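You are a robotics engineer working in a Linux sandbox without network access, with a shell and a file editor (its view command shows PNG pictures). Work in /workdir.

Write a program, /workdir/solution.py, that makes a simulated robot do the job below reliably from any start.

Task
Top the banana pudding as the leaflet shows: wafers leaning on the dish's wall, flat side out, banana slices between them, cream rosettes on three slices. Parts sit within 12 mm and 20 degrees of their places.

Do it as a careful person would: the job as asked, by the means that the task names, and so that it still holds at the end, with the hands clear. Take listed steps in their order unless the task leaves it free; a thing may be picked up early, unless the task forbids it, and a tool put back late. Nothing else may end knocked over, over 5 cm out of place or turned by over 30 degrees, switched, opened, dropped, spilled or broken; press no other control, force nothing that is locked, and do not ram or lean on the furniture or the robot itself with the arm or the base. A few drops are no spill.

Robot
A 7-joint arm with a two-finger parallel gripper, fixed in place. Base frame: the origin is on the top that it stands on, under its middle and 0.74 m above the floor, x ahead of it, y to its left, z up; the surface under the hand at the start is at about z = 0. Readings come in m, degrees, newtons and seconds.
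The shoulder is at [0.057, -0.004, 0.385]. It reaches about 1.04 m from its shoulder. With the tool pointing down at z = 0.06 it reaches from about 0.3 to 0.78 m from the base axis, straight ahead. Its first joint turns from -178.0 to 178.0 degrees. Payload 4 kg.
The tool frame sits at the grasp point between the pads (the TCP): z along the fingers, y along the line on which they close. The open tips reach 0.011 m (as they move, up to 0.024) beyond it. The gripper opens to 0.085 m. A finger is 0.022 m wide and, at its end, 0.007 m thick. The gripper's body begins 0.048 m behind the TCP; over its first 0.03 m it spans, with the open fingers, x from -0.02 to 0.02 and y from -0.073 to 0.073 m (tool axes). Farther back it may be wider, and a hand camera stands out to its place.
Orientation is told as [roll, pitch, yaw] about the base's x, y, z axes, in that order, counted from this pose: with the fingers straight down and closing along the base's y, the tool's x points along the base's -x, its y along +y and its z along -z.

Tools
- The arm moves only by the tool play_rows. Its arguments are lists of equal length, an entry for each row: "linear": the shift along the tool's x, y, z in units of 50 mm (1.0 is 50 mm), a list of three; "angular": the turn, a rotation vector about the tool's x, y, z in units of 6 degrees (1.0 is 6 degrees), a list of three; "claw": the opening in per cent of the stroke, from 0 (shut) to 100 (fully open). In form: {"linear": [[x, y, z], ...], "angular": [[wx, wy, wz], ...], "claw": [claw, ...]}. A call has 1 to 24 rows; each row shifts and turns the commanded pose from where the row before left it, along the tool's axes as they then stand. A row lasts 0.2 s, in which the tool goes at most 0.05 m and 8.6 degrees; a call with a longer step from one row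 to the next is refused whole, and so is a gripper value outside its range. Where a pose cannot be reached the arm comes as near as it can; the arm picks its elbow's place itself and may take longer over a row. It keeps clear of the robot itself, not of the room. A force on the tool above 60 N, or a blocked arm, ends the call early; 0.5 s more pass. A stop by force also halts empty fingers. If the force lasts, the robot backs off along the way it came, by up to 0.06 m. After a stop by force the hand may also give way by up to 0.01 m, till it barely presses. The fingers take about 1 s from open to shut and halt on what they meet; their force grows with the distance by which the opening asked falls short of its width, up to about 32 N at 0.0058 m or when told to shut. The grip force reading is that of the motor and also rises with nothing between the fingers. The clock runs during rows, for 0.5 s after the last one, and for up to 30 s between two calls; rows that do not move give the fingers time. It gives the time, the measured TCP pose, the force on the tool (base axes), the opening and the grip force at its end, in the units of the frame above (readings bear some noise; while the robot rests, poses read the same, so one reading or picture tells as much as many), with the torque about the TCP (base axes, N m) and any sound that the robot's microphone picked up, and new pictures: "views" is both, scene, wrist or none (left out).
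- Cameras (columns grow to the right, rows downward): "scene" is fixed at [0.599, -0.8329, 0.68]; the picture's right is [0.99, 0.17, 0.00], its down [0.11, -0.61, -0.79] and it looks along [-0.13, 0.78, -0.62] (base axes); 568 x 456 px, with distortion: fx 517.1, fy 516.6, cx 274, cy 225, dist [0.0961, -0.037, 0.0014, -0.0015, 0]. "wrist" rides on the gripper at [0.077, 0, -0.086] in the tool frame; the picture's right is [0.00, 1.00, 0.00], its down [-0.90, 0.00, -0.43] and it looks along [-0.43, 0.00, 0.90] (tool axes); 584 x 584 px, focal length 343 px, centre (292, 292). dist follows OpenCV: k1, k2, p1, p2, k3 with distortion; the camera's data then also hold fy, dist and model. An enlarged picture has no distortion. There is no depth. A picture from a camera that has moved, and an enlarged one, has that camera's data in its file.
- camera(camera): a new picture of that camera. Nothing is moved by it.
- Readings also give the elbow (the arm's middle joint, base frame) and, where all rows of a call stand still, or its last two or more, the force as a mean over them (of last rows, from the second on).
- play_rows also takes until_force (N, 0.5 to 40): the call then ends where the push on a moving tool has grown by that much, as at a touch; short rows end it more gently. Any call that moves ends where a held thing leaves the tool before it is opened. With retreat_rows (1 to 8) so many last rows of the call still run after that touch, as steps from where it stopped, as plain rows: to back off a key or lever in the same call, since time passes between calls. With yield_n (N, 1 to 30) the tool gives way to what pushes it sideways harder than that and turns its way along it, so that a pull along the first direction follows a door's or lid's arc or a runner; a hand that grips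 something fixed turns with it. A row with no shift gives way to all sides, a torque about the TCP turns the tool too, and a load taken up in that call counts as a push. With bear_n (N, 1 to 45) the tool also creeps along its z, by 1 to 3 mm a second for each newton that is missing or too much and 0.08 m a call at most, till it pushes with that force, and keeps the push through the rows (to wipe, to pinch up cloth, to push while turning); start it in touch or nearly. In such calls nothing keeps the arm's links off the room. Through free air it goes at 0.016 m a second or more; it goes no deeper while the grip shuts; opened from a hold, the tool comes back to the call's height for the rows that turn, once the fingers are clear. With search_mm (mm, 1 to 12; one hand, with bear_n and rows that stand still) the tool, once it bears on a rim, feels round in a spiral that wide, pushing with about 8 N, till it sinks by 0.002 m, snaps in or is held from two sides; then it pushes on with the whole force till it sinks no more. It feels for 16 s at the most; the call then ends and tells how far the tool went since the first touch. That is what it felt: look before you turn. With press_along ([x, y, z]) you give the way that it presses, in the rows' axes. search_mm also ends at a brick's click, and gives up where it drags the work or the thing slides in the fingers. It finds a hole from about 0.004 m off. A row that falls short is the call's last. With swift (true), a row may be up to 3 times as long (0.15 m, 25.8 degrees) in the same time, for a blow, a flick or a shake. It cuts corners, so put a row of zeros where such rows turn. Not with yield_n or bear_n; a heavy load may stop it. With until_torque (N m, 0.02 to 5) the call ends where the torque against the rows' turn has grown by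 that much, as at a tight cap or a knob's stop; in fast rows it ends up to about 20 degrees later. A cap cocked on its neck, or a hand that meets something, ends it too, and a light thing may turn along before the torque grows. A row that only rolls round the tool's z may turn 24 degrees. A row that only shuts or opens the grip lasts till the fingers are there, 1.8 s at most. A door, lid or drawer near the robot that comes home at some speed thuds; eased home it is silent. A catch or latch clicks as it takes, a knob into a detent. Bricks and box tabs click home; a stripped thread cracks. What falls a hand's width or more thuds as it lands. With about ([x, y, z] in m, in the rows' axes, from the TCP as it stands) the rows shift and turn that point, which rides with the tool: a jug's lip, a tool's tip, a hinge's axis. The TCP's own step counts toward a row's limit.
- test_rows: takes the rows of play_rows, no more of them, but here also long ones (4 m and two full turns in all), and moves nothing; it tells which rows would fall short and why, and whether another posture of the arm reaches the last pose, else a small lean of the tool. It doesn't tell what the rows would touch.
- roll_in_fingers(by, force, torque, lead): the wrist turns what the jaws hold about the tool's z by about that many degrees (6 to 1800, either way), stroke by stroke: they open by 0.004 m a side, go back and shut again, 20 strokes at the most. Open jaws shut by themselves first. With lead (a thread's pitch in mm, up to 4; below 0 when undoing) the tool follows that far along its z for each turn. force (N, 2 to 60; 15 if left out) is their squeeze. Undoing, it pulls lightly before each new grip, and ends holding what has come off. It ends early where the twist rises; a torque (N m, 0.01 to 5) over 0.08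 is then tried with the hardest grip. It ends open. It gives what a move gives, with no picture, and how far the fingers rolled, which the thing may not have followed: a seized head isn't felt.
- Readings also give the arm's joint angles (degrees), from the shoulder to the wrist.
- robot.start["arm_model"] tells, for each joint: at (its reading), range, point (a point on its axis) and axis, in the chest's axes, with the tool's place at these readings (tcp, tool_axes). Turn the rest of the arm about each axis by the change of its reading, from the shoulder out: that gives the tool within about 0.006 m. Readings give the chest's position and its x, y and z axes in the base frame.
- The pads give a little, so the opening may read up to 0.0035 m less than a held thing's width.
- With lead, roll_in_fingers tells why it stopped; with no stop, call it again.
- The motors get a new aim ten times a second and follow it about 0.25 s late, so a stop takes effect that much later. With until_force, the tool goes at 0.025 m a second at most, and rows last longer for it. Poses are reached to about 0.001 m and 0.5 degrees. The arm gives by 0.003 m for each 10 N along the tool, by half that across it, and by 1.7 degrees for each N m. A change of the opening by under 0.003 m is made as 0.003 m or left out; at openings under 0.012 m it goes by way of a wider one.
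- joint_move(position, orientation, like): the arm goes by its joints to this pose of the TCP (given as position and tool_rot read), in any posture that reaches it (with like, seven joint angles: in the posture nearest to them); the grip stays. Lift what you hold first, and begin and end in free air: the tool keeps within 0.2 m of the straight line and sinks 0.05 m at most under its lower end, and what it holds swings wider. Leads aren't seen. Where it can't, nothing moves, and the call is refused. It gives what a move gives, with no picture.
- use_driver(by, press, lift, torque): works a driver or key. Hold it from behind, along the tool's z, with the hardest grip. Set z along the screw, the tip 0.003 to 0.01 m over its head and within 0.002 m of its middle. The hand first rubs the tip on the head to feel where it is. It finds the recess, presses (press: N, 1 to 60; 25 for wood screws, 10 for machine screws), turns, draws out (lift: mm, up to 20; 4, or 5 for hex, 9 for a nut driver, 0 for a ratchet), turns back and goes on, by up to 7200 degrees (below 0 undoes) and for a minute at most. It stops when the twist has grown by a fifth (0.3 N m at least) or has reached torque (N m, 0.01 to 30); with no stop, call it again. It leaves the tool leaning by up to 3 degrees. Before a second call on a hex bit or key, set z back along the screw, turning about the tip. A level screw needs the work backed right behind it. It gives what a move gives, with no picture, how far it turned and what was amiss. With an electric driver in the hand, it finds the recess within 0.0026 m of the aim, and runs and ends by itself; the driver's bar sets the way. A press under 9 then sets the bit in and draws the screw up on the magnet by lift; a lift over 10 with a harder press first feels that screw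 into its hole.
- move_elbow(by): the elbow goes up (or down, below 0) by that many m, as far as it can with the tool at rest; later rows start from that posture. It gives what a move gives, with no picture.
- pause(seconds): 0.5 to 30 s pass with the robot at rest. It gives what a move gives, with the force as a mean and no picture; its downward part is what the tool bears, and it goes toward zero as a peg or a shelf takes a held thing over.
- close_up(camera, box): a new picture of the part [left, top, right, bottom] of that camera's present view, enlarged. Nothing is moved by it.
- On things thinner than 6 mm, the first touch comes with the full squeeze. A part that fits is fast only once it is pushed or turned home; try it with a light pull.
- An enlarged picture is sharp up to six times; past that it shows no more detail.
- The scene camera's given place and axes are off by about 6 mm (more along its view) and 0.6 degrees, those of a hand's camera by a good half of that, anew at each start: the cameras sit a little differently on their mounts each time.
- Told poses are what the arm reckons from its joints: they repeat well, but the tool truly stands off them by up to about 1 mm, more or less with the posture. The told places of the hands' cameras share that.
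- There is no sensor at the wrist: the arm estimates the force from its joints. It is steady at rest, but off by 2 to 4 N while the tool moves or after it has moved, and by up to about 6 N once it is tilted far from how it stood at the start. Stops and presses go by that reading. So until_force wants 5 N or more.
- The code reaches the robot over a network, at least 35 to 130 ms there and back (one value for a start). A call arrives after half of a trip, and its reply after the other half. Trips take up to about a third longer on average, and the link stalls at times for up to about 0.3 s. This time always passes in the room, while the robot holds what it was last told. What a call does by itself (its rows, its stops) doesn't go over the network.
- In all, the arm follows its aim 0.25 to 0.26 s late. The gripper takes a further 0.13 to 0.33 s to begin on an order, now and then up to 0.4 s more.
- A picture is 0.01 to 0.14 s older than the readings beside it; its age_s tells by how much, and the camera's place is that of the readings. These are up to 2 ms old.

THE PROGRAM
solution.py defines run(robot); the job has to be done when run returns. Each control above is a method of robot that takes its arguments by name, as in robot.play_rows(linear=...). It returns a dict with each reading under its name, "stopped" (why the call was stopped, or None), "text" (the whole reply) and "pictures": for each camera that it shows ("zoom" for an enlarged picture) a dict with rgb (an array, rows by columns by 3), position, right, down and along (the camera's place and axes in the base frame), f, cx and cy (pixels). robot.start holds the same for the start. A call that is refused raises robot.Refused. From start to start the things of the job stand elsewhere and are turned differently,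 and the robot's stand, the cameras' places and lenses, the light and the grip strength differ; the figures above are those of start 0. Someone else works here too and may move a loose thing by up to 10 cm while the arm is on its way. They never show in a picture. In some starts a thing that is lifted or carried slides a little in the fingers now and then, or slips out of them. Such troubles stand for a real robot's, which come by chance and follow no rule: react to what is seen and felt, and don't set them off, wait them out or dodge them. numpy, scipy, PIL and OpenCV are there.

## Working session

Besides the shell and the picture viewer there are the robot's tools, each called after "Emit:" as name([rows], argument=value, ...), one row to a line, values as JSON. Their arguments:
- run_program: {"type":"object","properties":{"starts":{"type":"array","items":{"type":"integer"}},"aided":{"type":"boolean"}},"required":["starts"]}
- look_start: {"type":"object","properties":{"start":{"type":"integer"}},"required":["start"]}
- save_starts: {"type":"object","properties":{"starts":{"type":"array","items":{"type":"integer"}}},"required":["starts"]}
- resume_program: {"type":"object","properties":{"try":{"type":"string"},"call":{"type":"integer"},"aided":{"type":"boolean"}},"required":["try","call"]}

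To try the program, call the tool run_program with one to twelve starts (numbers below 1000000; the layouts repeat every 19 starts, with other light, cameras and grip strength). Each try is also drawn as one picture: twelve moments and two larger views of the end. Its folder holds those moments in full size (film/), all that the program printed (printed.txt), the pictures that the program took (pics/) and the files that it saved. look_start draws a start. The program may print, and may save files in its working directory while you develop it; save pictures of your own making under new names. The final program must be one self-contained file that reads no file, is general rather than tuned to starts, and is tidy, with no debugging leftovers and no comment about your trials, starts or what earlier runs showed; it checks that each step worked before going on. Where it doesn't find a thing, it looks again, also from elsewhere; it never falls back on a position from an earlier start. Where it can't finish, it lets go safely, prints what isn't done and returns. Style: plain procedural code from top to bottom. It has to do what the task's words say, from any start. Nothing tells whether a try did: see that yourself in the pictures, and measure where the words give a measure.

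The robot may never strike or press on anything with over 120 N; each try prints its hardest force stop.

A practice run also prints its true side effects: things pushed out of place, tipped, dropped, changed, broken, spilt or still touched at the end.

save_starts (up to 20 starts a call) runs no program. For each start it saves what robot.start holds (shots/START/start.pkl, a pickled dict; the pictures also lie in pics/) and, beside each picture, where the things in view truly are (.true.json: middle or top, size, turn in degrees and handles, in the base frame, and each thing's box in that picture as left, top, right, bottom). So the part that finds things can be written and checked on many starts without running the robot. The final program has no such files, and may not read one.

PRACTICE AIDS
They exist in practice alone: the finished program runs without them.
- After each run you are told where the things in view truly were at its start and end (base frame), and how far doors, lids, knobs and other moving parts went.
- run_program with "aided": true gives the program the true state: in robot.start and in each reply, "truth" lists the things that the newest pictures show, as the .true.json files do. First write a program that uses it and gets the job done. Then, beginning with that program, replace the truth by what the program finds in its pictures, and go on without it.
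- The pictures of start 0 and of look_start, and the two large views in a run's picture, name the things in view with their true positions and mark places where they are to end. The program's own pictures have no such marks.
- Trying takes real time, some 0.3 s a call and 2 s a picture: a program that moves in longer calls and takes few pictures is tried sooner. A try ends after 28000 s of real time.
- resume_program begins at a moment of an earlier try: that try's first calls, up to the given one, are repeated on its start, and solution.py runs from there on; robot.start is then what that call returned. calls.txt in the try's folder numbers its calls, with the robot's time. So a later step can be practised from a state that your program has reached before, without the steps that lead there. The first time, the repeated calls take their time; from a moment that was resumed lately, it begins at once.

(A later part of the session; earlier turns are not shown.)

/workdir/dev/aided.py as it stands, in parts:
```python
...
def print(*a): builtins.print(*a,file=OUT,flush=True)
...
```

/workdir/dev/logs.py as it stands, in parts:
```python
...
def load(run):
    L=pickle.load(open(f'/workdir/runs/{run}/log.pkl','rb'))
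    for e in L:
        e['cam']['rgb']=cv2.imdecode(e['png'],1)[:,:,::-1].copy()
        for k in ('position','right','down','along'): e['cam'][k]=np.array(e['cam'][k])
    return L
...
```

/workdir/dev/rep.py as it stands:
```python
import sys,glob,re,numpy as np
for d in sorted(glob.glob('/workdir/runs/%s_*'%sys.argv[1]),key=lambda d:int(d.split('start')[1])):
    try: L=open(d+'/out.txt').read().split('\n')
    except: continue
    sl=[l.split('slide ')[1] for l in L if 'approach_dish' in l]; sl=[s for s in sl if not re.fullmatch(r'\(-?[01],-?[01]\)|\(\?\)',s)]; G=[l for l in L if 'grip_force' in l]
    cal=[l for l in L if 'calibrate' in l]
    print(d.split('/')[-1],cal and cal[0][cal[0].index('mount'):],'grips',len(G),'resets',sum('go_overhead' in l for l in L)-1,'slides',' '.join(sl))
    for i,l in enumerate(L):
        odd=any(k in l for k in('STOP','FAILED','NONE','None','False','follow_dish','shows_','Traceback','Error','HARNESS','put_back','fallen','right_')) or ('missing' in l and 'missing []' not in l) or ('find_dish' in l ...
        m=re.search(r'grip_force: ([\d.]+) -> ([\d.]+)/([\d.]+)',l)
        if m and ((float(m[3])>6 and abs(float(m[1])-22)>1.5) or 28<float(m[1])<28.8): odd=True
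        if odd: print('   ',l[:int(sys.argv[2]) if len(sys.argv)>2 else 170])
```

Emit:
run_program(starts=[300,301,302,303,304,305,306,307,308,309,310,311])

```text
start 300: the program ran to its end; ended at 616 s after 484 calls; force stops 0; side effects: none; picture: runs/033_start300/film.png
truly, at the start (base frame, m): large wafer middle [0.336, 0.194, 0.034], turned -45.0 degrees; thick banana slice middle [0.609, -0.272, 0.022], turned 50.0 degrees; large wafer middle [0.389, 0.141, 0.034], turned -45.0 degrees; thick banana slice middle [0.64, -0.322, 0.022], turned 10.0 degrees; large wafer middle [0.442, 0.088, 0.034], turned -45.0 degrees; thick banana slice middle [0.689, -0.371, 0.022], turned 65.0 degrees; large wafer middle [0.265, 0.124, 0.034], turned -45.0 degrees; thick banana slice middle [0.643, -0.219, 0.022], turned 120.0 degrees; large wafer middle [0.318, 0.071, 0.034], turned -45.0 degrees; thick banana slice middle [0.698, -0.257, 0.022], turned 147.0 degrees; large wafer middle [0.371, 0.018, 0.034], turned -45.0 degrees; thick banana slice middle [0.742, -0.318, 0.022], turned -130.0 degrees; frozen cream rosette middle [0.734, -0.148, 0.028], turned -168.0 degrees; frozen cream rosette middle [0.76, -0.202, 0.028], turned -45.0 degrees; frozen cream rosette middle [0.824, -0.24, 0.028], turned -103.0 degrees; pudding dish middle [0.534, -0.074, 0.041], turned -45.0 degrees
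truly, at the end (base frame, m): large wafer middle [0.545, 0.006, 0.065], turned -45.0 degrees; thick banana slice middle [0.519, -0.09, 0.052], turned 95.0 degrees; large wafer middle [0.58, -0.029, 0.065], turned -45.0 degrees; thick banana slice middle [0.585, -0.095, 0.052], turned -36.0 degrees; large wafer middle [0.615, -0.064, 0.065], turned -45.0 degrees; thick banana slice middle [0.554, -0.126, 0.052], turned 14.0 degrees; large wafer middle [0.453, -0.085, 0.065], turned -55.0 degrees; thick banana slice middle [0.514, -0.025, 0.052], turned 75.0 degrees; large wafer middle [0.488, -0.12, 0.065], turned -49.0 degrees; thick banana slice middle [0.483, -0.054, 0.052], turned -169.0 degrees; large wafer middle [0.523, -0.155, 0.065], turned -45.0 degrees; thick banana slice middle [0.549, -0.059, 0.052], turned -85.0 degrees; frozen cream rosette middle [0.52, -0.092, 0.069], turned -169.0 degrees; frozen cream rosette middle [0.513, -0.024, 0.069], turned -58.0 degrees; frozen cream rosette middle [0.585, -0.097, 0.069], turned -117.0 degrees; pudding dish middle [0.534, -0.074, 0.041], turned -45.0 degrees
The pudding is topped.

start 301: the program ran to its end; ended at 650 s after 572 calls; force stops 0; side effects: none; picture: runs/033_start301/film.png
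truly, at the start (base frame, m): large wafer middle [0.336, 0.194, 0.034], turned -45.0 degrees; thick banana slice middle [0.605, -0.272, 0.022], turned -27.0 degrees; large wafer middle [0.389, 0.141, 0.034], turned -45.0 degrees; thick banana slice middle [0.64, -0.322, 0.022], turned 10.0 degrees; large wafer middle [0.442, 0.088, 0.034], turned -45.0 degrees; thick banana slice middle [0.711, -0.365, 0.022], turned -154.0 degrees; large wafer middle [0.265, 0.124, 0.034], turned -45.0 degrees; thick banana slice middle [0.643, -0.219, 0.022], turned 120.0 degrees; large wafer middle [0.318, 0.071, 0.034], turned -45.0 degrees; thick banana slice middle [0.693, -0.269, 0.022], turned 175.0 degrees; large wafer middle [0.371, 0.018, 0.034], turned -45.0 degrees; thick banana slice middle [0.742, -0.318, 0.022], turned -130.0 degrees; frozen cream rosette middle [0.711, -0.152, 0.028], turned -45.0 degrees; frozen cream rosette middle [0.76, -0.202, 0.028], turned -45.0 degrees; frozen cream rosette middle [0.81, -0.251, 0.028], turned -45.0 degrees; pudding dish middle [0.534, -0.074, 0.041], turned -45.0 degrees
truly, at the end (base frame, m): large wafer middle [0.543, 0.008, 0.065], turned -45.0 degrees; thick banana slice middle [0.518, -0.091, 0.052], turned 18.0 degrees; large wafer middle [0.579, -0.028, 0.065], turned -45.0 degrees; thick banana slice middle [0.585, -0.095, 0.052], turned -36.0 degrees; large wafer middle [0.614, -0.064, 0.065], turned -45.0 degrees; thick banana slice middle [0.554, -0.126, 0.052], turned -104.0 degrees; large wafer middle [0.453, -0.085, 0.065], turned -55.0 degrees; thick banana slice middle [0.513, -0.024, 0.052], turned 164.0 degrees; large wafer middle [0.488, -0.12, 0.065], turned -50.0 degrees; thick banana slice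 middle [0.484, -0.055, 0.052], turned -134.0 degrees; large wafer middle [0.524, -0.155, 0.065], turned -45.0 degrees; thick banana slice middle [0.55, -0.06, 0.052], turned -101.0 degrees; frozen cream rosette middle [0.513, -0.026, 0.069], turned -46.0 degrees; frozen cream rosette middle [0.519, -0.092, 0.069], turned -50.0 degrees; frozen cream rosette middle [0.585, -0.095, 0.069], turned -40.0 degrees; pudding dish middle [0.534, -0.074, 0.041], turned -45.0 degrees
The pudding is topped.

start 302: the program ran to its end; ended at 609 s after 518 calls; force stops 0; side effects: none; picture: runs/033_start302/film.png
truly, at the start (base frame, m): large wafer middle [0.371, 0.159, 0.034], turned -45.0 degrees; thick banana slice middle [0.626, -0.308, 0.022], turned -45.0 degrees; large wafer middle [0.424, 0.106, 0.034], turned -45.0 degrees; thick banana slice middle [0.675, -0.357, 0.022], turned 10.0 degrees; large wafer middle [0.477, 0.053, 0.034], turned -45.0 degrees; thick banana slice middle [0.74, -0.401, 0.022], turned -8.0 degrees; large wafer middle [0.301, 0.088, 0.034], turned -45.0 degrees; thick banana slice middle [0.679, -0.255, 0.022], turned 120.0 degrees; large wafer middle [0.354, 0.035, 0.034], turned -45.0 degrees; thick banana slice middle [0.712, -0.313, 0.022], turned -51.0 degrees; large wafer middle [0.407, -0.018, 0.034], turned -45.0 degrees; thick banana slice middle [0.778, -0.354, 0.022], turned -130.0 degrees; frozen cream rosette middle [0.746, -0.187, 0.028], turned -45.0 degrees; frozen cream rosette middle [0.795, -0.237, 0.028], turned -45.0 degrees; frozen cream rosette middle [0.845, -0.286, 0.028], turned -45.0 degrees
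truly, at the end (base frame, m): large wafer middle [0.578, -0.027, 0.065], turned -45.0 degrees; thick banana slice middle [0.554, -0.125, 0.052], turned 0.0 degrees; large wafer middle [0.614, -0.063, 0.065], turned -45.0 degrees; thick banana slice middle [0.619, -0.13, 0.052], turned 54.0 degrees; large wafer middle [0.65, -0.099, 0.065], turned -45.0 degrees; thick banana slice middle [0.588, -0.162, 0.052], turned -58.0 degrees; large wafer middle [0.488, -0.119, 0.065], turned -49.0 degrees; thick banana slice middle [0.549, -0.059, 0.052], turned 74.0 degrees; large wafer middle [0.522, -0.154, 0.065], turned -45.0 degrees; thick banana slice middle [0.518, -0.09, 0.052], turned -100.0 degrees; large wafer middle [0.559, -0.191, 0.065], turned -45.0 degrees; thick banana slice middle [0.585, -0.095, 0.052], turned -180.0 degrees; frozen cream rosette middle [0.551, -0.059, 0.069], turned -50.0 degrees; frozen cream rosette middle [0.552, -0.126, 0.069], turned -41.0 degrees; frozen cream rosette middle [0.618, -0.131, 0.069], turned -30.0 degrees; pudding dish middle [0.569, -0.11, 0.041], turned -45.0 degrees
The pudding is topped.

start 303: the program ran to its end; ended at 583 s after 478 calls; force stops 0; side effects: none; picture: runs/033_start303/film.png
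truly, at the start (base frame, m): large wafer middle [0.371, 0.159, 0.034], turned -45.0 degrees; thick banana slice middle [0.626, -0.308, 0.022], turned -45.0 degrees; large wafer middle [0.424, 0.106, 0.034], turned -45.0 degrees; thick banana slice middle [0.684, -0.34, 0.022], turned 6.0 degrees; large wafer middle [0.477, 0.053, 0.034], turned -45.0 degrees; thick banana slice middle [0.725, -0.407, 0.022], turned 65.0 degrees; large wafer middle [0.301, 0.088, 0.034], turned -45.0 degrees; thick banana slice middle [0.669, -0.247, 0.022], turned 119.0 degrees; large wafer middle [0.354, 0.035, 0.034], turned -45.0 degrees; thick banana slice middle [0.728, -0.304, 0.022], turned 175.0 degrees; large wafer middle [0.407, -0.018, 0.034], turned -45.0 degrees; thick banana slice middle [0.778, -0.354, 0.022], turned -130.0 degrees; frozen cream rosette middle [0.759, -0.185, 0.028], turned 84.0 degrees; frozen cream rosette middle [0.795, -0.237, 0.028], turned -45.0 degrees; frozen cream rosette middle [0.845, -0.286, 0.028], turned -45.0 degrees; pudding dish middle [0.569, -0.11, 0.041], turned -45.0 degrees
truly, at the end (base frame, m): large wafer middle [0.579, -0.028, 0.065], turned -45.0 degrees; thick banana slice middle [0.554, -0.125, 0.052], turned 0.0 degrees; large wafer middle [0.615, -0.064, 0.065], turned -45.0 degrees; thick banana slice middle [0.62, -0.13, 0.052], turned 52.0 degrees; large wafer middle [0.65, -0.099, 0.065], turned -45.0 degrees; thick banana slice middle [0.589, -0.161, 0.052], turned 10.0 degrees; large wafer middle [0.488, -0.12, 0.065], turned -49.0 degrees; thick banana slice middle [0.55, -0.059, 0.052], turned 164.0 degrees; large wafer middle [0.523, -0.155, 0.065], turned -45.0 degrees; thick banana slice middle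 [0.519, -0.09, 0.052], turned 125.0 degrees; large wafer middle [0.558, -0.19, 0.065], turned -45.0 degrees; thick banana slice middle [0.584, -0.095, 0.052], turned -175.0 degrees; frozen cream rosette middle [0.55, -0.06, 0.069], turned 80.0 degrees; frozen cream rosette middle [0.554, -0.125, 0.069], turned -40.0 degrees; frozen cream rosette middle [0.621, -0.131, 0.069], turned -51.0 degrees; pudding dish middle [0.569, -0.11, 0.041], turned -45.0 degrees
The pudding is topped.

start 304: the program ran to its end; ended at 606 s after 485 calls; force stops 0; side effects: none; picture: runs/033_start304/film.png
truly, at the start (base frame, m): large wafer middle [0.336, 0.194, 0.034], turned -45.0 degrees; thick banana slice middle [0.59, -0.272, 0.022], turned -45.0 degrees; large wafer middle [0.389, 0.141, 0.034], turned -45.0 degrees; thick banana slice middle [0.64, -0.322, 0.022], turned 10.0 degrees; large wafer middle [0.442, 0.088, 0.034], turned -45.0 degrees; thick banana slice middle [0.689, -0.371, 0.022], turned 65.0 degrees; large wafer middle [0.265, 0.124, 0.034], turned -45.0 degrees; thick banana slice middle [0.643, -0.219, 0.022], turned 120.0 degrees; large wafer middle [0.318, 0.071, 0.034], turned -45.0 degrees; thick banana slice middle [0.693, -0.269, 0.022], turned 175.0 degrees; large wafer middle [0.371, 0.018, 0.034], turned -45.0 degrees; thick banana slice middle [0.767, -0.32, 0.022], turned 56.0 degrees; frozen cream rosette middle [0.711, -0.152, 0.028], turned -45.0 degrees; frozen cream rosette middle [0.76, -0.202, 0.028], turned -45.0 degrees; frozen cream rosette middle [0.81, -0.251, 0.028], turned -45.0 degrees; pudding leaflet middle [0.726, 0.118, 0.133], turned -45.0 degrees
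truly, at the end (base frame, m): large wafer middle [0.544, 0.007, 0.065], turned -45.0 degrees; thick banana slice middle [0.519, -0.09, 0.052], turned 5.0 degrees; large wafer middle [0.579, -0.028, 0.065], turned -45.0 degrees; thick banana slice middle [0.585, -0.094, 0.052], turned 54.0 degrees; large wafer middle [0.615, -0.064, 0.065], turned -45.0 degrees; thick banana slice middle [0.554, -0.125, 0.052], turned 109.0 degrees; large wafer middle [0.452, -0.084, 0.065], turned -57.0 degrees; thick banana slice middle [0.513, -0.024, 0.052], turned 75.0 degrees; large wafer middle [0.489, -0.121, 0.065], turned -48.0 degrees; thick banana slice middle [0.481, -0.055, 0.052], turned 125.0 degrees; large wafer middle [0.523, -0.155, 0.065], turned -45.0 degrees; thick banana slice middle [0.549, -0.059, 0.052], turned 8.0 degrees; frozen cream rosette middle [0.512, -0.027, 0.069], turned -45.0 degrees; frozen cream rosette middle [0.52, -0.091, 0.069], turned -50.0 degrees; frozen cream rosette middle [0.584, -0.094, 0.069], turned -41.0 degrees; pudding dish middle [0.534, -0.074, 0.041], turned -45.0 degrees
The pudding is topped.

start 305: the program ran to its end; ended at 647 s after 559 calls; force stops 0; side effects: none; picture: runs/033_start305/film.png
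truly, at the start (base frame, m): large wafer middle [0.336, 0.194, 0.034], turned -45.0 degrees; thick banana slice middle [0.59, -0.272, 0.022], turned -45.0 degrees; large wafer middle [0.389, 0.141, 0.034], turned -45.0 degrees; thick banana slice middle [0.64, -0.322, 0.022], turned 10.0 degrees; large wafer middle [0.442, 0.088, 0.034], turned -45.0 degrees; thick banana slice middle [0.689, -0.371, 0.022], turned 65.0 degrees; large wafer middle [0.265, 0.124, 0.034], turned -45.0 degrees; thick banana slice middle [0.649, -0.211, 0.022], turned -168.0 degrees; large wafer middle [0.318, 0.071, 0.034], turned -45.0 degrees; thick banana slice middle [0.693, -0.269, 0.022], turned 175.0 degrees; large wafer middle [0.371, 0.018, 0.034], turned -45.0 degrees; thick banana slice middle [0.754, -0.307, 0.022], turned 90.0 degrees; frozen cream rosette middle [0.692, -0.146, 0.028], turned -121.0 degrees; frozen cream rosette middle [0.745, -0.19, 0.028], turned -36.0 degrees; frozen cream rosette middle [0.825, -0.257, 0.028], turned -171.0 degrees; pudding dish middle [0.534, -0.074, 0.041], turned -45.0 degrees
truly, at the end (base frame, m): large wafer middle [0.544, 0.007, 0.065], turned -45.0 degrees; thick banana slice middle [0.518, -0.09, 0.052], turned 0.0 degrees; large wafer middle [0.579, -0.028, 0.065], turned -45.0 degrees; thick banana slice middle [0.586, -0.095, 0.052], turned 54.0 degrees; large wafer middle [0.615, -0.064, 0.065], turned -45.0 degrees; thick banana slice middle [0.554, -0.126, 0.052], turned 114.0 degrees; large wafer middle [0.452, -0.084, 0.065], turned -55.0 degrees; thick banana slice middle [0.514, -0.024, 0.052], turned -124.0 degrees; large wafer middle [0.488, -0.12, 0.065], turned -49.0 degrees; thick banana slice middle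 [0.484, -0.055, 0.052], turned -140.0 degrees; large wafer middle [0.524, -0.156, 0.065], turned -45.0 degrees; thick banana slice middle [0.549, -0.061, 0.052], turned 120.0 degrees; frozen cream rosette middle [0.516, -0.026, 0.069], turned -120.0 degrees; frozen cream rosette middle [0.519, -0.092, 0.069], turned -37.0 degrees; frozen cream rosette middle [0.585, -0.095, 0.069], turned -180.0 degrees; pudding dish middle [0.534, -0.074, 0.041], turned -45.0 degrees
The pudding is topped.

start 306: the program ran to its end; ended at 622 s after 536 calls; force stops 0; side effects: none; picture: runs/033_start306/film.png
truly, at the start (base frame, m): large wafer middle [0.336, 0.194, 0.034], turned -45.0 degrees; thick banana slice middle [0.59, -0.293, 0.022], turned -64.0 degrees; large wafer middle [0.389, 0.141, 0.034], turned -45.0 degrees; thick banana slice middle [0.64, -0.322, 0.022], turned 10.0 degrees; large wafer middle [0.442, 0.088, 0.034], turned -45.0 degrees; thick banana slice middle [0.689, -0.371, 0.022], turned 65.0 degrees; large wafer middle [0.265, 0.124, 0.034], turned -45.0 degrees; thick banana slice middle [0.643, -0.219, 0.022], turned 120.0 degrees; large wafer middle [0.318, 0.071, 0.034], turned -45.0 degrees; thick banana slice middle [0.693, -0.269, 0.022], turned 175.0 degrees; large wafer middle [0.371, 0.018, 0.034], turned -45.0 degrees; thick banana slice middle [0.742, -0.318, 0.022], turned -130.0 degrees; frozen cream rosette middle [0.711, -0.152, 0.028], turned -45.0 degrees; frozen cream rosette middle [0.763, -0.217, 0.028], turned -92.0 degrees; frozen cream rosette middle [0.81, -0.251, 0.028], turned -45.0 degrees; pudding leaflet middle [0.726, 0.118, 0.133], turned -45.0 degrees
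truly, at the end (base frame, m): large wafer middle [0.544, 0.007, 0.065], turned -45.0 degrees; thick banana slice middle [0.519, -0.091, 0.052], turned -20.0 degrees; large wafer middle [0.58, -0.029, 0.065], turned -45.0 degrees; thick banana slice middle [0.585, -0.095, 0.052], turned -37.0 degrees; large wafer middle [0.614, -0.064, 0.065], turned -45.0 degrees; thick banana slice middle [0.553, -0.125, 0.052], turned 109.0 degrees; large wafer middle [0.451, -0.083, 0.065], turned -56.0 degrees; thick banana slice middle [0.513, -0.024, 0.052], turned 165.0 degrees; large wafer middle [0.488, -0.12, 0.065], turned -50.0 degrees; thick banana slice middle [0.483, -0.056, 0.052], turned 125.0 degrees; large wafer middle [0.523, -0.155, 0.065], turned -45.0 degrees; thick banana slice middle [0.549, -0.059, 0.052], turned -84.0 degrees; frozen cream rosette middle [0.513, -0.025, 0.069], turned -45.0 degrees; frozen cream rosette middle [0.521, -0.092, 0.069], turned -94.0 degrees; frozen cream rosette middle [0.584, -0.095, 0.069], turned -40.0 degrees; pudding dish middle [0.534, -0.074, 0.041], turned -45.0 degrees
The pudding is topped.

start 307: the program ran to its end; ended at 647 s after 566 calls; force stops 0; side effects: none; picture: runs/033_start307/film.png
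truly, at the start (base frame, m): large wafer middle [0.336, 0.194, 0.034], turned -45.0 degrees; thick banana slice middle [0.59, -0.272, 0.022], turned -45.0 degrees; large wafer middle [0.389, 0.141, 0.034], turned -45.0 degrees; thick banana slice middle [0.657, -0.322, 0.022], turned -123.0 degrees; large wafer middle [0.442, 0.088, 0.034], turned -45.0 degrees; thick banana slice middle [0.689, -0.371, 0.022], turned 65.0 degrees; large wafer middle [0.265, 0.124, 0.034], turned -45.0 degrees; thick banana slice middle [0.662, -0.225, 0.022], turned -138.0 degrees; large wafer middle [0.318, 0.071, 0.034], turned -45.0 degrees; thick banana slice middle [0.693, -0.269, 0.022], turned 175.0 degrees; large wafer middle [0.371, 0.018, 0.034], turned -45.0 degrees; thick banana slice middle [0.757, -0.308, 0.022], turned -28.0 degrees; frozen cream rosette middle [0.711, -0.152, 0.028], turned -45.0 degrees; frozen cream rosette middle [0.76, -0.202, 0.028], turned -45.0 degrees; frozen cream rosette middle [0.81, -0.251, 0.028], turned -45.0 degrees; pudding dish middle [0.534, -0.074, 0.041], turned -45.0 degrees
truly, at the end (base frame, m): large wafer middle [0.544, 0.006, 0.065], turned -45.0 degrees; thick banana slice middle [0.519, -0.089, 0.052], turned -95.0 degrees; large wafer middle [0.578, -0.028, 0.065], turned -45.0 degrees; thick banana slice middle [0.584, -0.096, 0.052], turned -167.0 degrees; large wafer middle [0.614, -0.063, 0.065], turned -45.0 degrees; thick banana slice middle [0.554, -0.126, 0.052], turned 114.0 degrees; large wafer middle [0.452, -0.084, 0.065], turned -56.0 degrees; thick banana slice middle [0.514, -0.024, 0.052], turned -94.0 degrees; large wafer middle [0.488, -0.12, 0.065], turned -49.0 degrees; thick banana slice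 middle [0.483, -0.055, 0.052], turned -139.0 degrees; large wafer middle [0.523, -0.154, 0.064], turned -45.0 degrees; thick banana slice middle [0.548, -0.059, 0.052], turned -78.0 degrees; frozen cream rosette middle [0.513, -0.025, 0.069], turned -46.0 degrees; frozen cream rosette middle [0.519, -0.09, 0.069], turned -50.0 degrees; frozen cream rosette middle [0.583, -0.095, 0.069], turned -31.0 degrees; pudding dish middle [0.534, -0.074, 0.041], turned -45.0 degrees
The pudding is topped.

start 308: the program ran to its end; ended at 637 s after 525 calls; force stops 0; side effects: none; picture: runs/033_start308/film.png
truly, at the start (base frame, m): large wafer middle [0.336, 0.194, 0.034], turned -45.0 degrees; thick banana slice middle [0.59, -0.272, 0.022], turned -45.0 degrees; large wafer middle [0.389, 0.141, 0.034], turned -45.0 degrees; thick banana slice middle [0.654, -0.319, 0.022], turned -112.0 degrees; large wafer middle [0.442, 0.088, 0.034], turned -45.0 degrees; thick banana slice middle [0.689, -0.371, 0.022], turned 65.0 degrees; large wafer middle [0.265, 0.124, 0.034], turned -45.0 degrees; thick banana slice middle [0.643, -0.219, 0.022], turned 120.0 degrees; large wafer middle [0.318, 0.071, 0.034], turned -45.0 degrees; thick banana slice middle [0.693, -0.269, 0.022], turned 175.0 degrees; large wafer middle [0.371, 0.018, 0.034], turned -45.0 degrees; thick banana slice middle [0.759, -0.32, 0.022], turned 138.0 degrees; frozen cream rosette middle [0.7, -0.158, 0.028], turned -45.0 degrees; frozen cream rosette middle [0.76, -0.202, 0.028], turned -45.0 degrees; frozen cream rosette middle [0.81, -0.251, 0.028], turned -45.0 degrees; pudding dish middle [0.534, -0.074, 0.041], turned -45.0 degrees
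truly, at the end (base frame, m): large wafer middle [0.543, 0.008, 0.065], turned -45.0 degrees; thick banana slice middle [0.518, -0.09, 0.052], turned 5.0 degrees; large wafer middle [0.579, -0.029, 0.064], turned -45.0 degrees; thick banana slice middle [0.585, -0.094, 0.052], turned -68.0 degrees; large wafer middle [0.615, -0.064, 0.065], turned -45.0 degrees; thick banana slice middle [0.554, -0.125, 0.052], turned 115.0 degrees; large wafer middle [0.452, -0.084, 0.065], turned -55.0 degrees; thick banana slice middle [0.514, -0.023, 0.052], turned 165.0 degrees; large wafer middle [0.488, -0.12, 0.065], turned -49.0 degrees; thick banana slice middle [0.482, -0.056, 0.052], turned 125.0 degrees; large wafer middle [0.524, -0.155, 0.065], turned -45.0 degrees; thick banana slice middle [0.548, -0.059, 0.052], turned 87.0 degrees; frozen cream rosette middle [0.51, -0.021, 0.069], turned -45.0 degrees; frozen cream rosette middle [0.518, -0.091, 0.069], turned -50.0 degrees; frozen cream rosette middle [0.585, -0.095, 0.069], turned -40.0 degrees; pudding dish middle [0.534, -0.074, 0.041], turned -45.0 degrees
The pudding is topped.

start 309: the program ran to its end; ended at 601 s after 500 calls; force stops 0; side effects: none; picture: runs/033_start309/film.png
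truly, at the start (base frame, m): large wafer middle [0.336, 0.194, 0.034], turned -45.0 degrees; thick banana slice middle [0.585, -0.252, 0.022], turned 81.0 degrees; large wafer middle [0.389, 0.141, 0.034], turned -45.0 degrees; thick banana slice middle [0.64, -0.322, 0.022], turned 10.0 degrees; large wafer middle [0.442, 0.088, 0.034], turned -45.0 degrees; thick banana slice middle [0.702, -0.385, 0.022], turned 16.0 degrees; large wafer middle [0.265, 0.124, 0.034], turned -45.0 degrees; thick banana slice middle [0.643, -0.219, 0.022], turned 120.0 degrees; large wafer middle [0.318, 0.071, 0.034], turned -45.0 degrees; thick banana slice middle [0.693, -0.269, 0.022], turned 175.0 degrees; large wafer middle [0.371, 0.018, 0.034], turned -45.0 degrees; thick banana slice middle [0.742, -0.318, 0.022], turned -130.0 degrees; frozen cream rosette middle [0.711, -0.152, 0.028], turned -45.0 degrees; frozen cream rosette middle [0.76, -0.202, 0.028], turned -45.0 degrees; frozen cream rosette middle [0.81, -0.251, 0.028], turned -45.0 degrees
truly, at the end (base frame, m): large wafer middle [0.545, 0.006, 0.065], turned -45.0 degrees; thick banana slice middle [0.519, -0.09, 0.052], turned 127.0 degrees; large wafer middle [0.579, -0.028, 0.065], turned -45.0 degrees; thick banana slice middle [0.585, -0.095, 0.052], turned -36.0 degrees; large wafer middle [0.616, -0.065, 0.065], turned -45.0 degrees; thick banana slice middle [0.554, -0.125, 0.052], turned 61.0 degrees; large wafer middle [0.453, -0.085, 0.065], turned -55.0 degrees; thick banana slice middle [0.516, -0.023, 0.052], turned 165.0 degrees; large wafer middle [0.487, -0.119, 0.065], turned -49.0 degrees; thick banana slice middle [0.483, -0.056, 0.052], turned 130.0 degrees; large wafer middle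 [0.523, -0.155, 0.065], turned -45.0 degrees; thick banana slice middle [0.551, -0.058, 0.052], turned -85.0 degrees; frozen cream rosette middle [0.516, -0.023, 0.069], turned -45.0 degrees; frozen cream rosette middle [0.52, -0.089, 0.069], turned -49.0 degrees; frozen cream rosette middle [0.585, -0.096, 0.069], turned -41.0 degrees; pudding dish middle [0.534, -0.074, 0.041], turned -45.0 degrees
The pudding is topped.

start 310: the program ran to its end; ended at 611 s after 524 calls; force stops 0; side effects: none; picture: runs/033_start310/film.png
truly, at the start (base frame, m): large wafer middle [0.336, 0.194, 0.034], turned -45.0 degrees; thick banana slice middle [0.59, -0.272, 0.022], turned -45.0 degrees; large wafer middle [0.389, 0.141, 0.034], turned -45.0 degrees; thick banana slice middle [0.642, -0.303, 0.022], turned -78.0 degrees; large wafer middle [0.442, 0.088, 0.034], turned -45.0 degrees; thick banana slice middle [0.689, -0.371, 0.022], turned 65.0 degrees; large wafer middle [0.265, 0.124, 0.034], turned -45.0 degrees; thick banana slice middle [0.646, -0.196, 0.022], turned -25.0 degrees; large wafer middle [0.318, 0.071, 0.034], turned -45.0 degrees; thick banana slice middle [0.693, -0.269, 0.022], turned 175.0 degrees; large wafer middle [0.371, 0.018, 0.034], turned -45.0 degrees; thick banana slice middle [0.742, -0.318, 0.022], turned -130.0 degrees; frozen cream rosette middle [0.711, -0.152, 0.028], turned -45.0 degrees; frozen cream rosette middle [0.76, -0.202, 0.028], turned -45.0 degrees; frozen cream rosette middle [0.81, -0.251, 0.028], turned -45.0 degrees; pudding dish middle [0.534, -0.074, 0.041], turned -45.0 degrees
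truly, at the end (base frame, m): large wafer middle [0.544, 0.007, 0.065], turned -45.0 degrees; thick banana slice middle [0.519, -0.09, 0.052], turned 0.0 degrees; large wafer middle [0.579, -0.028, 0.065], turned -45.0 degrees; thick banana slice middle [0.586, -0.095, 0.052], turned -123.0 degrees; large wafer middle [0.615, -0.064, 0.065], turned -45.0 degrees; thick banana slice middle [0.554, -0.127, 0.052], turned 109.0 degrees; large wafer middle [0.453, -0.085, 0.065], turned -55.0 degrees; thick banana slice middle [0.515, -0.023, 0.052], turned 20.0 degrees; large wafer middle [0.487, -0.119, 0.065], turned -49.0 degrees; thick banana slice middle [0.483, -0.055, 0.052], turned -140.0 degrees; large wafer middle [0.523, -0.154, 0.065], turned -45.0 degrees; thick banana slice middle [0.55, -0.058, 0.052], turned -175.0 degrees; frozen cream rosette middle [0.516, -0.024, 0.069], turned -45.0 degrees; frozen cream rosette middle [0.52, -0.087, 0.069], turned -50.0 degrees; frozen cream rosette middle [0.587, -0.096, 0.069], turned -40.0 degrees; pudding dish middle [0.534, -0.074, 0.041], turned -45.0 degrees
The pudding is topped.

start 311: the program ran to its end; ended at 606 s after 507 calls; force stops 0; side effects: none; picture: runs/033_start311/film.png
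truly, at the start (base frame, m): large wafer middle [0.15, 0.325, 0.034], turned 0.0 degrees; thick banana slice middle [0.66, 0.175, 0.022], turned 0.0 degrees; large wafer middle [0.225, 0.325, 0.034], turned 0.0 degrees; thick banana slice middle [0.73, 0.175, 0.022], turned 55.0 degrees; large wafer middle [0.3, 0.325, 0.034], turned 0.0 degrees; thick banana slice middle [0.8, 0.175, 0.022], turned 110.0 degrees; large wafer middle [0.15, 0.225, 0.034], turned 0.0 degrees; thick banana slice middle [0.66, 0.25, 0.022], turned 165.0 degrees; large wafer middle [0.225, 0.225, 0.034], turned 0.0 degrees; thick banana slice middle [0.73, 0.25, 0.022], turned -140.0 degrees; large wafer middle [0.3, 0.225, 0.034], turned 0.0 degrees; thick banana slice middle [0.8, 0.25, 0.022], turned -85.0 degrees; frozen cream rosette middle [0.66, 0.345, 0.028], turned 0.0 degrees; frozen cream rosette middle [0.717, 0.344, 0.028], turned 63.0 degrees; frozen cream rosette middle [0.814, 0.348, 0.028], turned 101.0 degrees; pudding leaflet middle [0.48, 0.547, 0.133], turned 0.0 degrees
truly, at the end (base frame, m): large wafer middle [0.429, 0.339, 0.065], turned 0.0 degrees; thick banana slice middle [0.48, 0.254, 0.052], turned 45.0 degrees; large wafer middle [0.48, 0.339, 0.065], turned 0.0 degrees; thick banana slice middle [0.531, 0.298, 0.052], turned 100.0 degrees; large wafer middle [0.529, 0.339, 0.065], turned 0.0 degrees; thick banana slice middle [0.53, 0.253, 0.052], turned 165.0 degrees; large wafer middle [0.431, 0.21, 0.065], turned -12.0 degrees; thick banana slice middle [0.43, 0.297, 0.052], turned -150.0 degrees; large wafer middle [0.48, 0.21, 0.065], turned -4.0 degrees; thick banana slice middle [0.431, 0.254, 0.052], turned -90.0 degrees; large wafer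 middle [0.531, 0.21, 0.065], turned 0.0 degrees; thick banana slice middle [0.48, 0.297, 0.052], turned -130.0 degrees; frozen cream rosette middle [0.431, 0.294, 0.069], turned 0.0 degrees; frozen cream rosette middle [0.481, 0.252, 0.069], turned 53.0 degrees; frozen cream rosette middle [0.53, 0.299, 0.069], turned 112.0 degrees; pudding dish middle [0.48, 0.275, 0.041], turned 0.0 degrees
The pudding is topped.
```

```bash
cd /workdir && python3 dev/rep.py 033 | head -70; for s in 300 302 311; do echo == $s; grep -E "close_in: \('wafer|set_down" runs/033_start$s/out.txt | head -12; done; python3 - <<'E'
import json,glob
f=sorted(glob.glob('/workdir/shots/110/**/*.true.json',recursive=True))[0]
print(f); d=json.load(open(f)); 
for t in (d if isinstance(d,list) else d.get('things',d))[:3]: print(t)
E
```

```text
033_start300 mount [-0.6 -2.3  5.5 -1.5  4.5  3. ] cast [5.9 3.1] grips 23 resets 2 slides 
       8.6 find_dish: [534.6 -74.8 -45.1]
033_start301 mount [-1.2 -2.  -7.  -2.7  0.8  0.6] cast [-1.7 -1.1] grips 37 resets 2 slides 
       8.7 find_dish: [529.8 -72.9 -45. ]
     208.7 shows_between_fingers: True
     326.3 shows_between_fingers: True
     396.7 shows_between_fingers: True
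033_start302 mount [-0.3 -2.6 -8.  -4.8  7.6  1.4] cast [3.5 1.3] grips 28 resets 1 slides 
       8.1 find_dish: [ 566.4 -105.7  -45.3]
033_start303 mount [ 2.7  1.7  4.6 -0.9  6.  -5.6] cast [6.9 3.1] grips 21 resets 1 slides 
       8.8 find_dish: [ 574.5 -108.6  -45.3]
033_start304 mount [ 0.1 -3.7  0.7  3.   3.  -9.4] cast [3.1 1.8] grips 24 resets 2 slides 
      12.6 find_dish: [530.  -72.3 -45.5]
      52.3 shows_between_fingers: True
033_start305 mount [ 2.1  1.6 -1.6 -4.3  0.3  1.8] cast [-15.7  -6.8] grips 35 resets 2 slides 
       8.9 find_dish: [536.7 -74.7 -44.9]
     412.4 shows_between_fingers: True
     427.0 grip_force: 28.75 -> 29.2/0.03
     432.4 grip_force: 28.60 -> 28.3/0.95
     437.4 grip_force: 28.60 -> 28.8/1.25
033_start306 mount [ 1.  -0.5 -0.1  1.6  3.   0.3] cast [-2.8 -2.5] grips 32 resets 2 slides 
      12.4 find_dish: [534.5 -73.1 -45. ]
     463.1 shows_between_fingers: True
033_start307 mount [-4.1  1.2  5.3  1.9 -4.4  0.9] cast [9.  5.8] grips 36 resets 2 slides 
       8.7 find_dish: [532.1 -80.3 -44.9]
      49.9 shows_between_fingers: True
     355.4 shows_between_fingers: True
     432.2 shows_between_fingers: True
     447.0 grip_force: 28.75 -> 29.2/0.05
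     452.1 grip_force: 28.60 -> 28.9/0.85
033_start308 mount [ 1.7  1.9 -4.4  0.3 -4.  -6.7] cast [19.1  8.6] grips 31 resets 2 slides 
       9.2 find_dish: [532.6 -73.7 -45.2]
     167.5 shows_between_fingers: True
033_start309 mount [-0.6 -1.7 11.6 -1.4  0.2 -4. ] cast [8.1 5.4] grips 26 resets 2 slides 
       8.0 find_dish: [536.8 -77.4 -45.2]
033_start310 mount [-5.1 -0.  -6.4 -4.2 -3.7 -2. ] cast [5.1 2.6] grips 31 resets 2 slides 
       8.3 find_dish: [529.3 -77.9 -45.1]
033_start311 mount [-2.8 -1.  -1.9 -1.2  5.3 -0.5] cast [1.6 2.2] grips 25 resets 2 slides 
      11.1 find_dish: [478.4 273.1  -0.2]
     341.1 shows_between_fingers: True
== 300
  34.4 close_in: ('wafer', 0.05, 1) [-179.9   49.8   65.1] h0 t0 l0
  57.3 set_down: True [49.6 79.3 93.6] h0 t-0 l27
  69.7 close_in: ('wafer', 0.0, 1) [-254.7   49.8   65.1] h0 t0 l0
  93.5 set_down: True [ 0.  79.1 93.6] h0 t-0 l27
 106.0 close_in: ('wafer', -0.05, 1) [-329.4   49.6   65.1] h0 t0 l0
 126.4 set_down: True [-49.5  79.7  93.6] h0 t-0 l27
 139.1 close_in: ('wafer', 0.05, -1) [-179.7  -50.2   65.1] h0 t0 l-0
 168.7 set_down: True [ 50.  -79.7  93.6] h0 t0 l-27
 183.0 close_in: ('wafer', 0.0, -1) [-249.3  -50.4   64.6] h-0 t-10 l-0
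 207.4 set_down: True [  0.1 -79.6  93.6] h0 t0 l-27
 226.2 close_in: ('wafer', -0.05, -1) [-319.5  -50.4   63.3] h-0 t-20 l-0
 247.8 set_down: True [-50.  -79.6  93.6] h0 t0 l-27
== 302
  32.3 close_in: ('wafer', 0.05, 1) [-179.6   49.6   65.1] h0 t0 l0
  54.2 set_down: True [50.  79.5 93.6] h0 t-0 l27
  66.0 close_in: ('wafer', 0.0, 1) [-254.2   49.6   65.1] h0 t0 l0
  94.0 set_down: True [-0.  79.4 93.6] h0 t-0 l27
 106.0 close_in: ('wafer', -0.05, 1) [-329.    49.6   65.1] h0 t0 l0
 133.9 set_down: True [-50.4  79.3  93.6] h0 t-0 l27
 145.7 close_in: ('wafer', 0.05, -1) [-179.1  -50.2   65.1] h0 t0 l-0
 179.0 set_down: True [ 49.9 -79.3  93.6] h0 t0 l-27
 190.6 close_in: ('wafer', 0.0, -1) [-254.   -50.2   65.1] h-0 t0 l-0
 209.7 set_down: True [ -0.1 -79.7  93.6] h0 t0 l-27
 226.9 close_in: ('wafer', -0.05, -1) [-323.8  -50.4   64.6] h-0 t-10 l-0
 248.5 set_down: True [-50.2 -79.6  93.6] h0 t0 l-27
== 311
  35.2 close_in: ('wafer', 0.05, 1) [-179.7   49.8   65.1] h-0 t0 l0
  65.2 set_down: True [49.8 79.5 93.6] h0 t-0 l27
  77.2 close_in: ('wafer', 0.0, 1) [-254.6   49.9   65.1] h0 t0 l0
  96.5 set_down: True [-0.3 79.5 93.6] h0 t-0 l27
 108.3 close_in: ('wafer', -0.05, 1) [-329.7   49.8   65.1] h-0 t0 l0
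 127.1 set_down: True [-50.2  79.4  93.6] h0 t-0 l27
 139.1 close_in: ('wafer', 0.05, -1) [-179.6  -50.    65.1] h-0 t0 l-0
 160.9 set_down: True [ 50.3 -79.3  93.6] h0 t0 l-27
 173.0 close_in: ('wafer', 0.0, -1) [-249.5  -50.    64.6] h0 t-10 l-0
 195.5 set_down: True [  0.3 -79.6  93.6] h0 t0 l-27
 214.3 close_in: ('wafer', -0.05, -1) [-319.4  -50.2   63.3] h-0 t-20 l-0
 246.2 set_down: True [-50.  -79.4  93.6] h0 t0 l-27
/workdir/shots/110/pics/000_scene.true.json
{'name': 'large wafer', 'centre': [0.336, 0.194, 0.034], 'size': [0.037, 0.037, 0.01], 'yaw': -45.0, 'tilt': 90, 'foot_top_z': [0.016, 0.053], 'box': [168, 161, 181, 177]}
{'name': 'thick banana slice', 'centre': [0.609, -0.272, 0.022], 'size': [0.03, 0.029, 0.011], 'yaw': 50.0, 'tilt': 0, 'foot_top_z': [0.016, 0.027], 'box': [308, 333, 327, 352]}
{'name': 'large wafer', 'centre': [0.389, 0.141, 0.034], 'size': [0.037, 0.037, 0.01], 'yaw': -45.0, 'tilt': 90, 'foot_top_z': [0.016, 0.053], 'box': [191, 175, 205, 192]}
```

View /workdir/runs/033_start311/film.png

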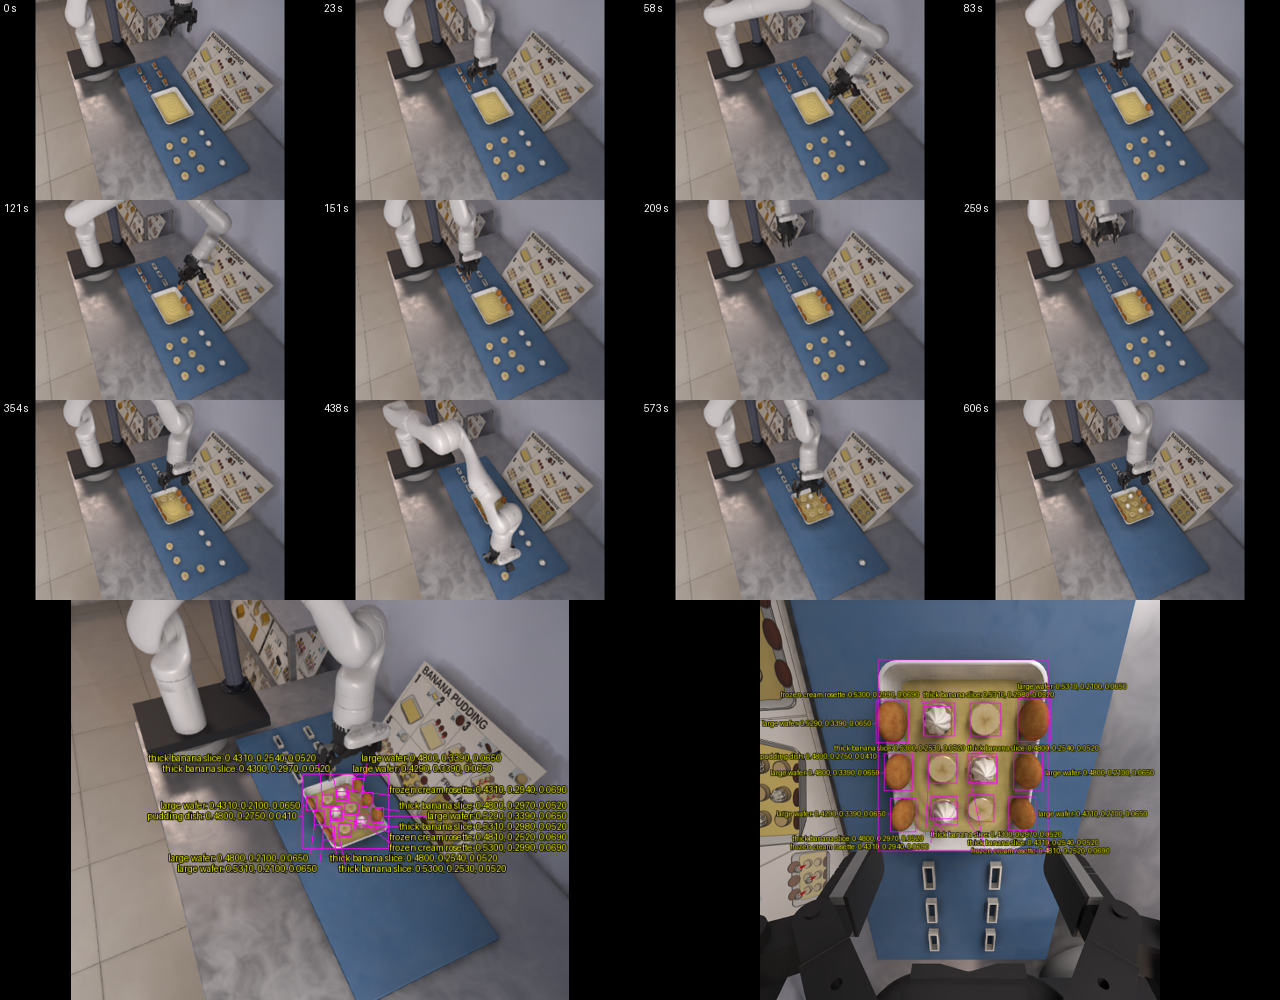

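```bash
cd /workdir && cat dev/ed.py; python3 - <<'E'
import glob,pickle,numpy as np,os
from scipy.spatial.transform import Rotation as R
for d in sorted(glob.glob('runs/0[1-3]*_start*')):
    f=d+'/log.pkl'
    if not os.path.exists(f): continue
    try: L=pickle.load(open(f,'rb'))
    except Exception as e: continue
    first={}
    bench=None
    for e in L:
        if isinstance(e,dict) and e.get('job') and e['job'].get('bench') is not None: bench=e['job']['bench']
    if bench is None: continue
    M=R.from_euler('z',bench[2],degrees=True).as_matrix()
    seen=[]
    for e in L:
        for t in e.get('truth') or []:
            if 'rosette' in t['name'] or 'slice' in t['name'] or 'wafer' in t['name']:
                p=(np.array(t['centre'])-[bench[0],bench[1],0])@M*1000
                if p[2]<36 and t.get('foot_top_z',[0])[0]<0.0175:
                    k=t['name'].split()[-1]
                    if not any(k==s[0] and np.linalg.norm(p-s[1])<12 for s in seen): seen.append((k,p,e['tag'].split()[0]))
    for k,n in (('rosette',3),('slice',6),('wafer',6)):
        S=[s for s in seen if s[0]==k]
        if len(S)>n: print(d[5:],k,[(int(s[1][0]),int(s[1][1]),int(s[1][2]),s[2]) for s in S])
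E
grep -l "see_again.*-> None" runs/0[23]*/out.txt | tr '\n' ' '
```

```text
def sub(path,a,b):
    s=open(path).read(); assert s.count(a)==1,(path,a,s.count(a)); open(path,'w').write(s.replace(a,b))
def between(path,a,b,new):
    s=open(path).read(); i=s.index(a); j=s.index(b,i); open(path,'w').write(s[:i]+new+s[j:])
A,B,C,D,E,T=['/workdir/'+p for p in ('src/a_base.py','src/b_motion.py','src/c_vision.py','src/d_plan.py','src/e_steps.py','dev/trace.py')]
017_start47 rosette [(166, 70, 27, '10'), (250, 69, 27, '10'), (320, 69, 27, '10'), (301, 11, 27, '535')]
022_start53 wafer [(-329, 49, 34, '7'), (-254, 49, 34, '7'), (-179, 49, 34, '7'), (-329, -50, 34, '7'), (-254, -50, 34, '7'), (-179, -50, 34, '7'), (-194, 5, 21, '310')]
022_start55 rosette [(178, 70, 28, '7'), (248, 69, 28, '7'), (318, 70, 28, '7'), (120, 28, 28, '1418')]
022_start64 slice [(179, -99, 22, '7'), (249, -99, 22, '7'), (319, -99, 22, '7'), (179, -24, 22, '7'), (249, -24, 22, '7'), (319, -24, 22, '7'), (216, -17, 22, '1144'), (-118, -2, 22, '1204')]
022_start64 wafer [(-330, 49, 34, '7'), (-255, 49, 34, '7'), (-180, 49, 34, '7'), (-330, -50, 34, '7'), (-255, -50, 34, '7'), (-180, -50, 34, '7'), (-329, -17, 21, '319')]
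022_start66 wafer [(-330, 51, 34, '11'), (-255, 51, 34, '11'), (-180, 51, 34, '11'), (-330, -48, 34, '11'), (-255, -48, 34, '11'), (-180, -48, 34, '11'), (-332, -17, 21, '291')]
025_start104 rosette [(165, 71, 28, '12'), (249, 70, 28, '12'), (319, 70, 28, '12'), (208, 123, 28, '582'), (222, 140, 28, '588')]
025_start107 rosette [(180, 70, 27, '8'), (266, 90, 27, '8'), (320, 70, 27, '8'), (214, 129, 27, '651'), (199, 140, 27, '657')]
031_start147 rosette [(162, 89, 28, '6'), (250, 68, 28, '6'), (339, 79, 28, '6'), (201, 37, 28, '570')]
runs/022_start53/out.txt runs/022_start55/out.txt runs/022_start64/out.txt runs/022_start66/out.txt runs/025_start104/out.txt runs/025_start107/out.txt runs/031_start106/out.txt runs/031_start136/out.txt runs/031_start147/out.txt 
```

```bash
cd /workdir && grep -n -E "still_held: False|squeeze: FAILED|STOP" runs/0{17,23,24,25,26,27,28,29,30,31,32,33}_*/out.txt 2>/dev/null | cut -c1-190 | head -30; echo; grep -B3 -A3 -E "see_again.*-> None" runs/031_start136/out.txt | cut -c1-170 | head -30; echo; awk '$1>140 && $1<190' runs/031_start136/out.txt | cut -c1-150; grep -n -E "^ *1(1[5-9]|2[0-9]|3[0-9]) " runs/032_start136/calls.txt | cut -c1-200 | head -5; head -3 runs/032_start136/calls.txt | cut -c1-300
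```

```text
runs/025_start106/out.txt:21:  98.8 play: STOP stopped in row 6: the force on the tool changed by as much as was aske F[-0.9 -0.7  1.3] [ 50.6  78.  105.2] h0 t-0 l27 []
runs/025_start106/out.txt:26: 109.5 still_held: False 0.10
runs/025_start106/out.txt:36: 148.9 play: STOP stopped in row 3: the force on the tool changed by as much as was aske F[-0.2  0.9  2.8] [ 50.1  80.5 117.4] h-0 t0 l27 []
runs/025_start106/out.txt:39: 149.9 play: STOP stopped in row 3: the held thing left the tool; the commanded pose is  F[-0.1  1.5  0. ] [ 49.   80.  144.7] h-0 t0 l27 []
runs/025_start106/out.txt:42: 161.2 still_held: False 0.00
runs/025_start106/out.txt:51: 198.1 play: STOP stopped in row 6: the force on the tool changed by as much as was aske F[-1.1 -0.5  2.2] [ 50.5  78.8 105.4] h180 t-0 l-27 []
runs/025_start106/out.txt:63: 251.5 play: STOP stopped in row 6: the force on the tool changed by as much as was aske F[-3.  -0.6  2. ] [ 51.1  78.5 105.3] h-180 t-0 l-27 []
runs/025_start106/out.txt:75: 307.8 play: STOP stopped in row 5: the force on the tool changed by as much as was aske F[-0.7  1.2  2.1] [ 50.8  78.7 105. ] h-180 t0 l-27 []
runs/025_start106/out.txt:80: 322.1 still_held: False 0.00
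runs/025_start106/out.txt:89: 363.7 play: STOP stopped in row 5: the force on the tool changed by as much as was aske F[-2.   0.9  1. ] [ 49.2  78.9 110.7] h180 t-0 l-27 []
runs/025_start106/out.txt:93: 374.6 play: STOP stopped in row 7: the force on the tool changed by as much as was aske F[ 0.6  1.  -0.5] [-247.9  -47.5   72.2] h0 t-10 l-0 []
runs/025_start106/out.txt:105: 431.4 play: STOP stopped in row 3: the force on the tool changed by as much as was aske F[-0.2  0.1  1.4] [ 49.3  80.3 113.8] h-180 t0 l-27 []
runs/025_start106/out.txt:116: 482.0 still_held: False 0.10
runs/025_start106/out.txt:134: 584.6 play: STOP stopped in row 6: the force on the tool changed by as much as was aske F[-0.6  1.5  2.1] [  0.1  79.5 104.1] h-180 t0 l-27 []
runs/025_start106/out.txt:137: 585.5 play: STOP stopped in row 3: the held thing left the tool; the commanded pose is  F[0.6 0.  0.8] [ -0.6  80.1 135.6] h-180 t0 l-27 []
runs/025_start106/out.txt:140: 601.1 still_held: False 0.10
runs/025_start106/out.txt:194:1246.3 play: STOP stopped in row 6: the force on the tool changed by as much as was aske F[0.2 1.9 0. ] [-3.  21.7 81.8] h0 t10 l-0 []
runs/025_start106/out.txt:211:1322.4 play: STOP stopped in row 6: the force on the tool changed by as much as was aske F[-1.   1.5  2.7] [-3.3 20.8 78. ] h0 t10 l-0 []
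runs/025_start106/out.txt:240:1442.0 play: STOP stopped in row 6: the force on the tool changed by as much as was aske F[0.5 1.7 3.3] [50.1 22.5 85. ] h-0 t0 l-0 []
runs/025_start106/out.txt:256:1511.5 play: STOP stopped in row 6: the force on the tool changed by as much as was aske F[-1.3  1.9  2.1] [50.1 22.4 85. ] h-0 t0 l-0 []
runs/025_start107/out.txt:69: 325.4 play: STOP stopped in row 1: the held thing left the tool; the commanded pose is  F[0.7 1.1 1.1] [179.6 -25.3  41. ] h-0 t0 l-0 []
runs/031_start106/out.txt:139: 667.2 squeeze: FAILED
runs/031_start106/out.txt:146: 704.4 squeeze: FAILED
runs/031_start106/out.txt:153: 738.6 squeeze: FAILED
runs/031_start136/out.txt:133: 602.1 squeeze: FAILED
runs/032_start136/out.txt:36: 168.4 still_held: False 0.00

 555.9 still_held: True 1.10
 561.2 set_down: True [ 49.9 -22.1  73.8] h50 t0 l0
 565.0 inspect_dish: 12 filled; slice[ 50.3 -22.8  51.5] ax[  0.   0. 100.] m0.00; missing []
 570.4 see_again: rosette[ 3.  20.6 69. ] ax[  0.   0. 100.] m0.60 -> None true-seen [177.6  49.6 -41. ] tilt 0
 570.4 close_in: ('rosette', -0.05, 1) None
 581.5 inspect_dish: 13 filled; rosette[-46.7  18.2  69. ] ax[  0.   0. 100.] m0.80; missing []
 586.8 see_again: rosette[-46.6 -24.   69. ] ax[  0.   0. 100.] m0.55 -> rosette[-47.7 -25.9  69. ] ax[  0.   0. 100.] m0.60 true-seen [228.3  96.1 -41. ] tilt 0

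 147.7 grip_force: 8.55 -> 9.2/2.15
 149.2 still_held: True 2.40
 150.4 approach_dish: slide (-0,-0)
 153.5 still_held: True 2.40
 158.9 set_down: True [ 49.9 -79.4  93.6] h0 t0 l-27
 162.3 inspect_dish: 4 filled; wafer[ 48.9 -64.3  64. ] ax[ 2. 88. 48.] m0.39; missing []
 175.2 see_again: wafer[-254.5  -52.6   34.6] ax[   0. -100.    0.] m0.54 -> wafer[-255.9  -49.    34.6] ax[ -0. 100.   0.] m0.43 true-seen [ 0.7 -0.3
 185.2 see_again: wafer[-255.9  -49.    34.6] ax[ -0. 100.   0.] m0.43 -> wafer[-254.7  -49.3   34.6] ax[  0. 100.   0.] m0.28 true-seen [-0.4  0.1 -0
 186.4 close_in: ('wafer', 0.0, -1) [-249.5  -49.7   64.6] h-0 t-10 l-0
115:115 139.4 s play_rows
116:116 139.5 s camera
117:117 141.9 s play_rows
118:118 143.5 s play_rows
119:119 144.5 s play_rows
1 0.1 s camera
2 1.1 s play_rows
3 6.7 s joint_move
```

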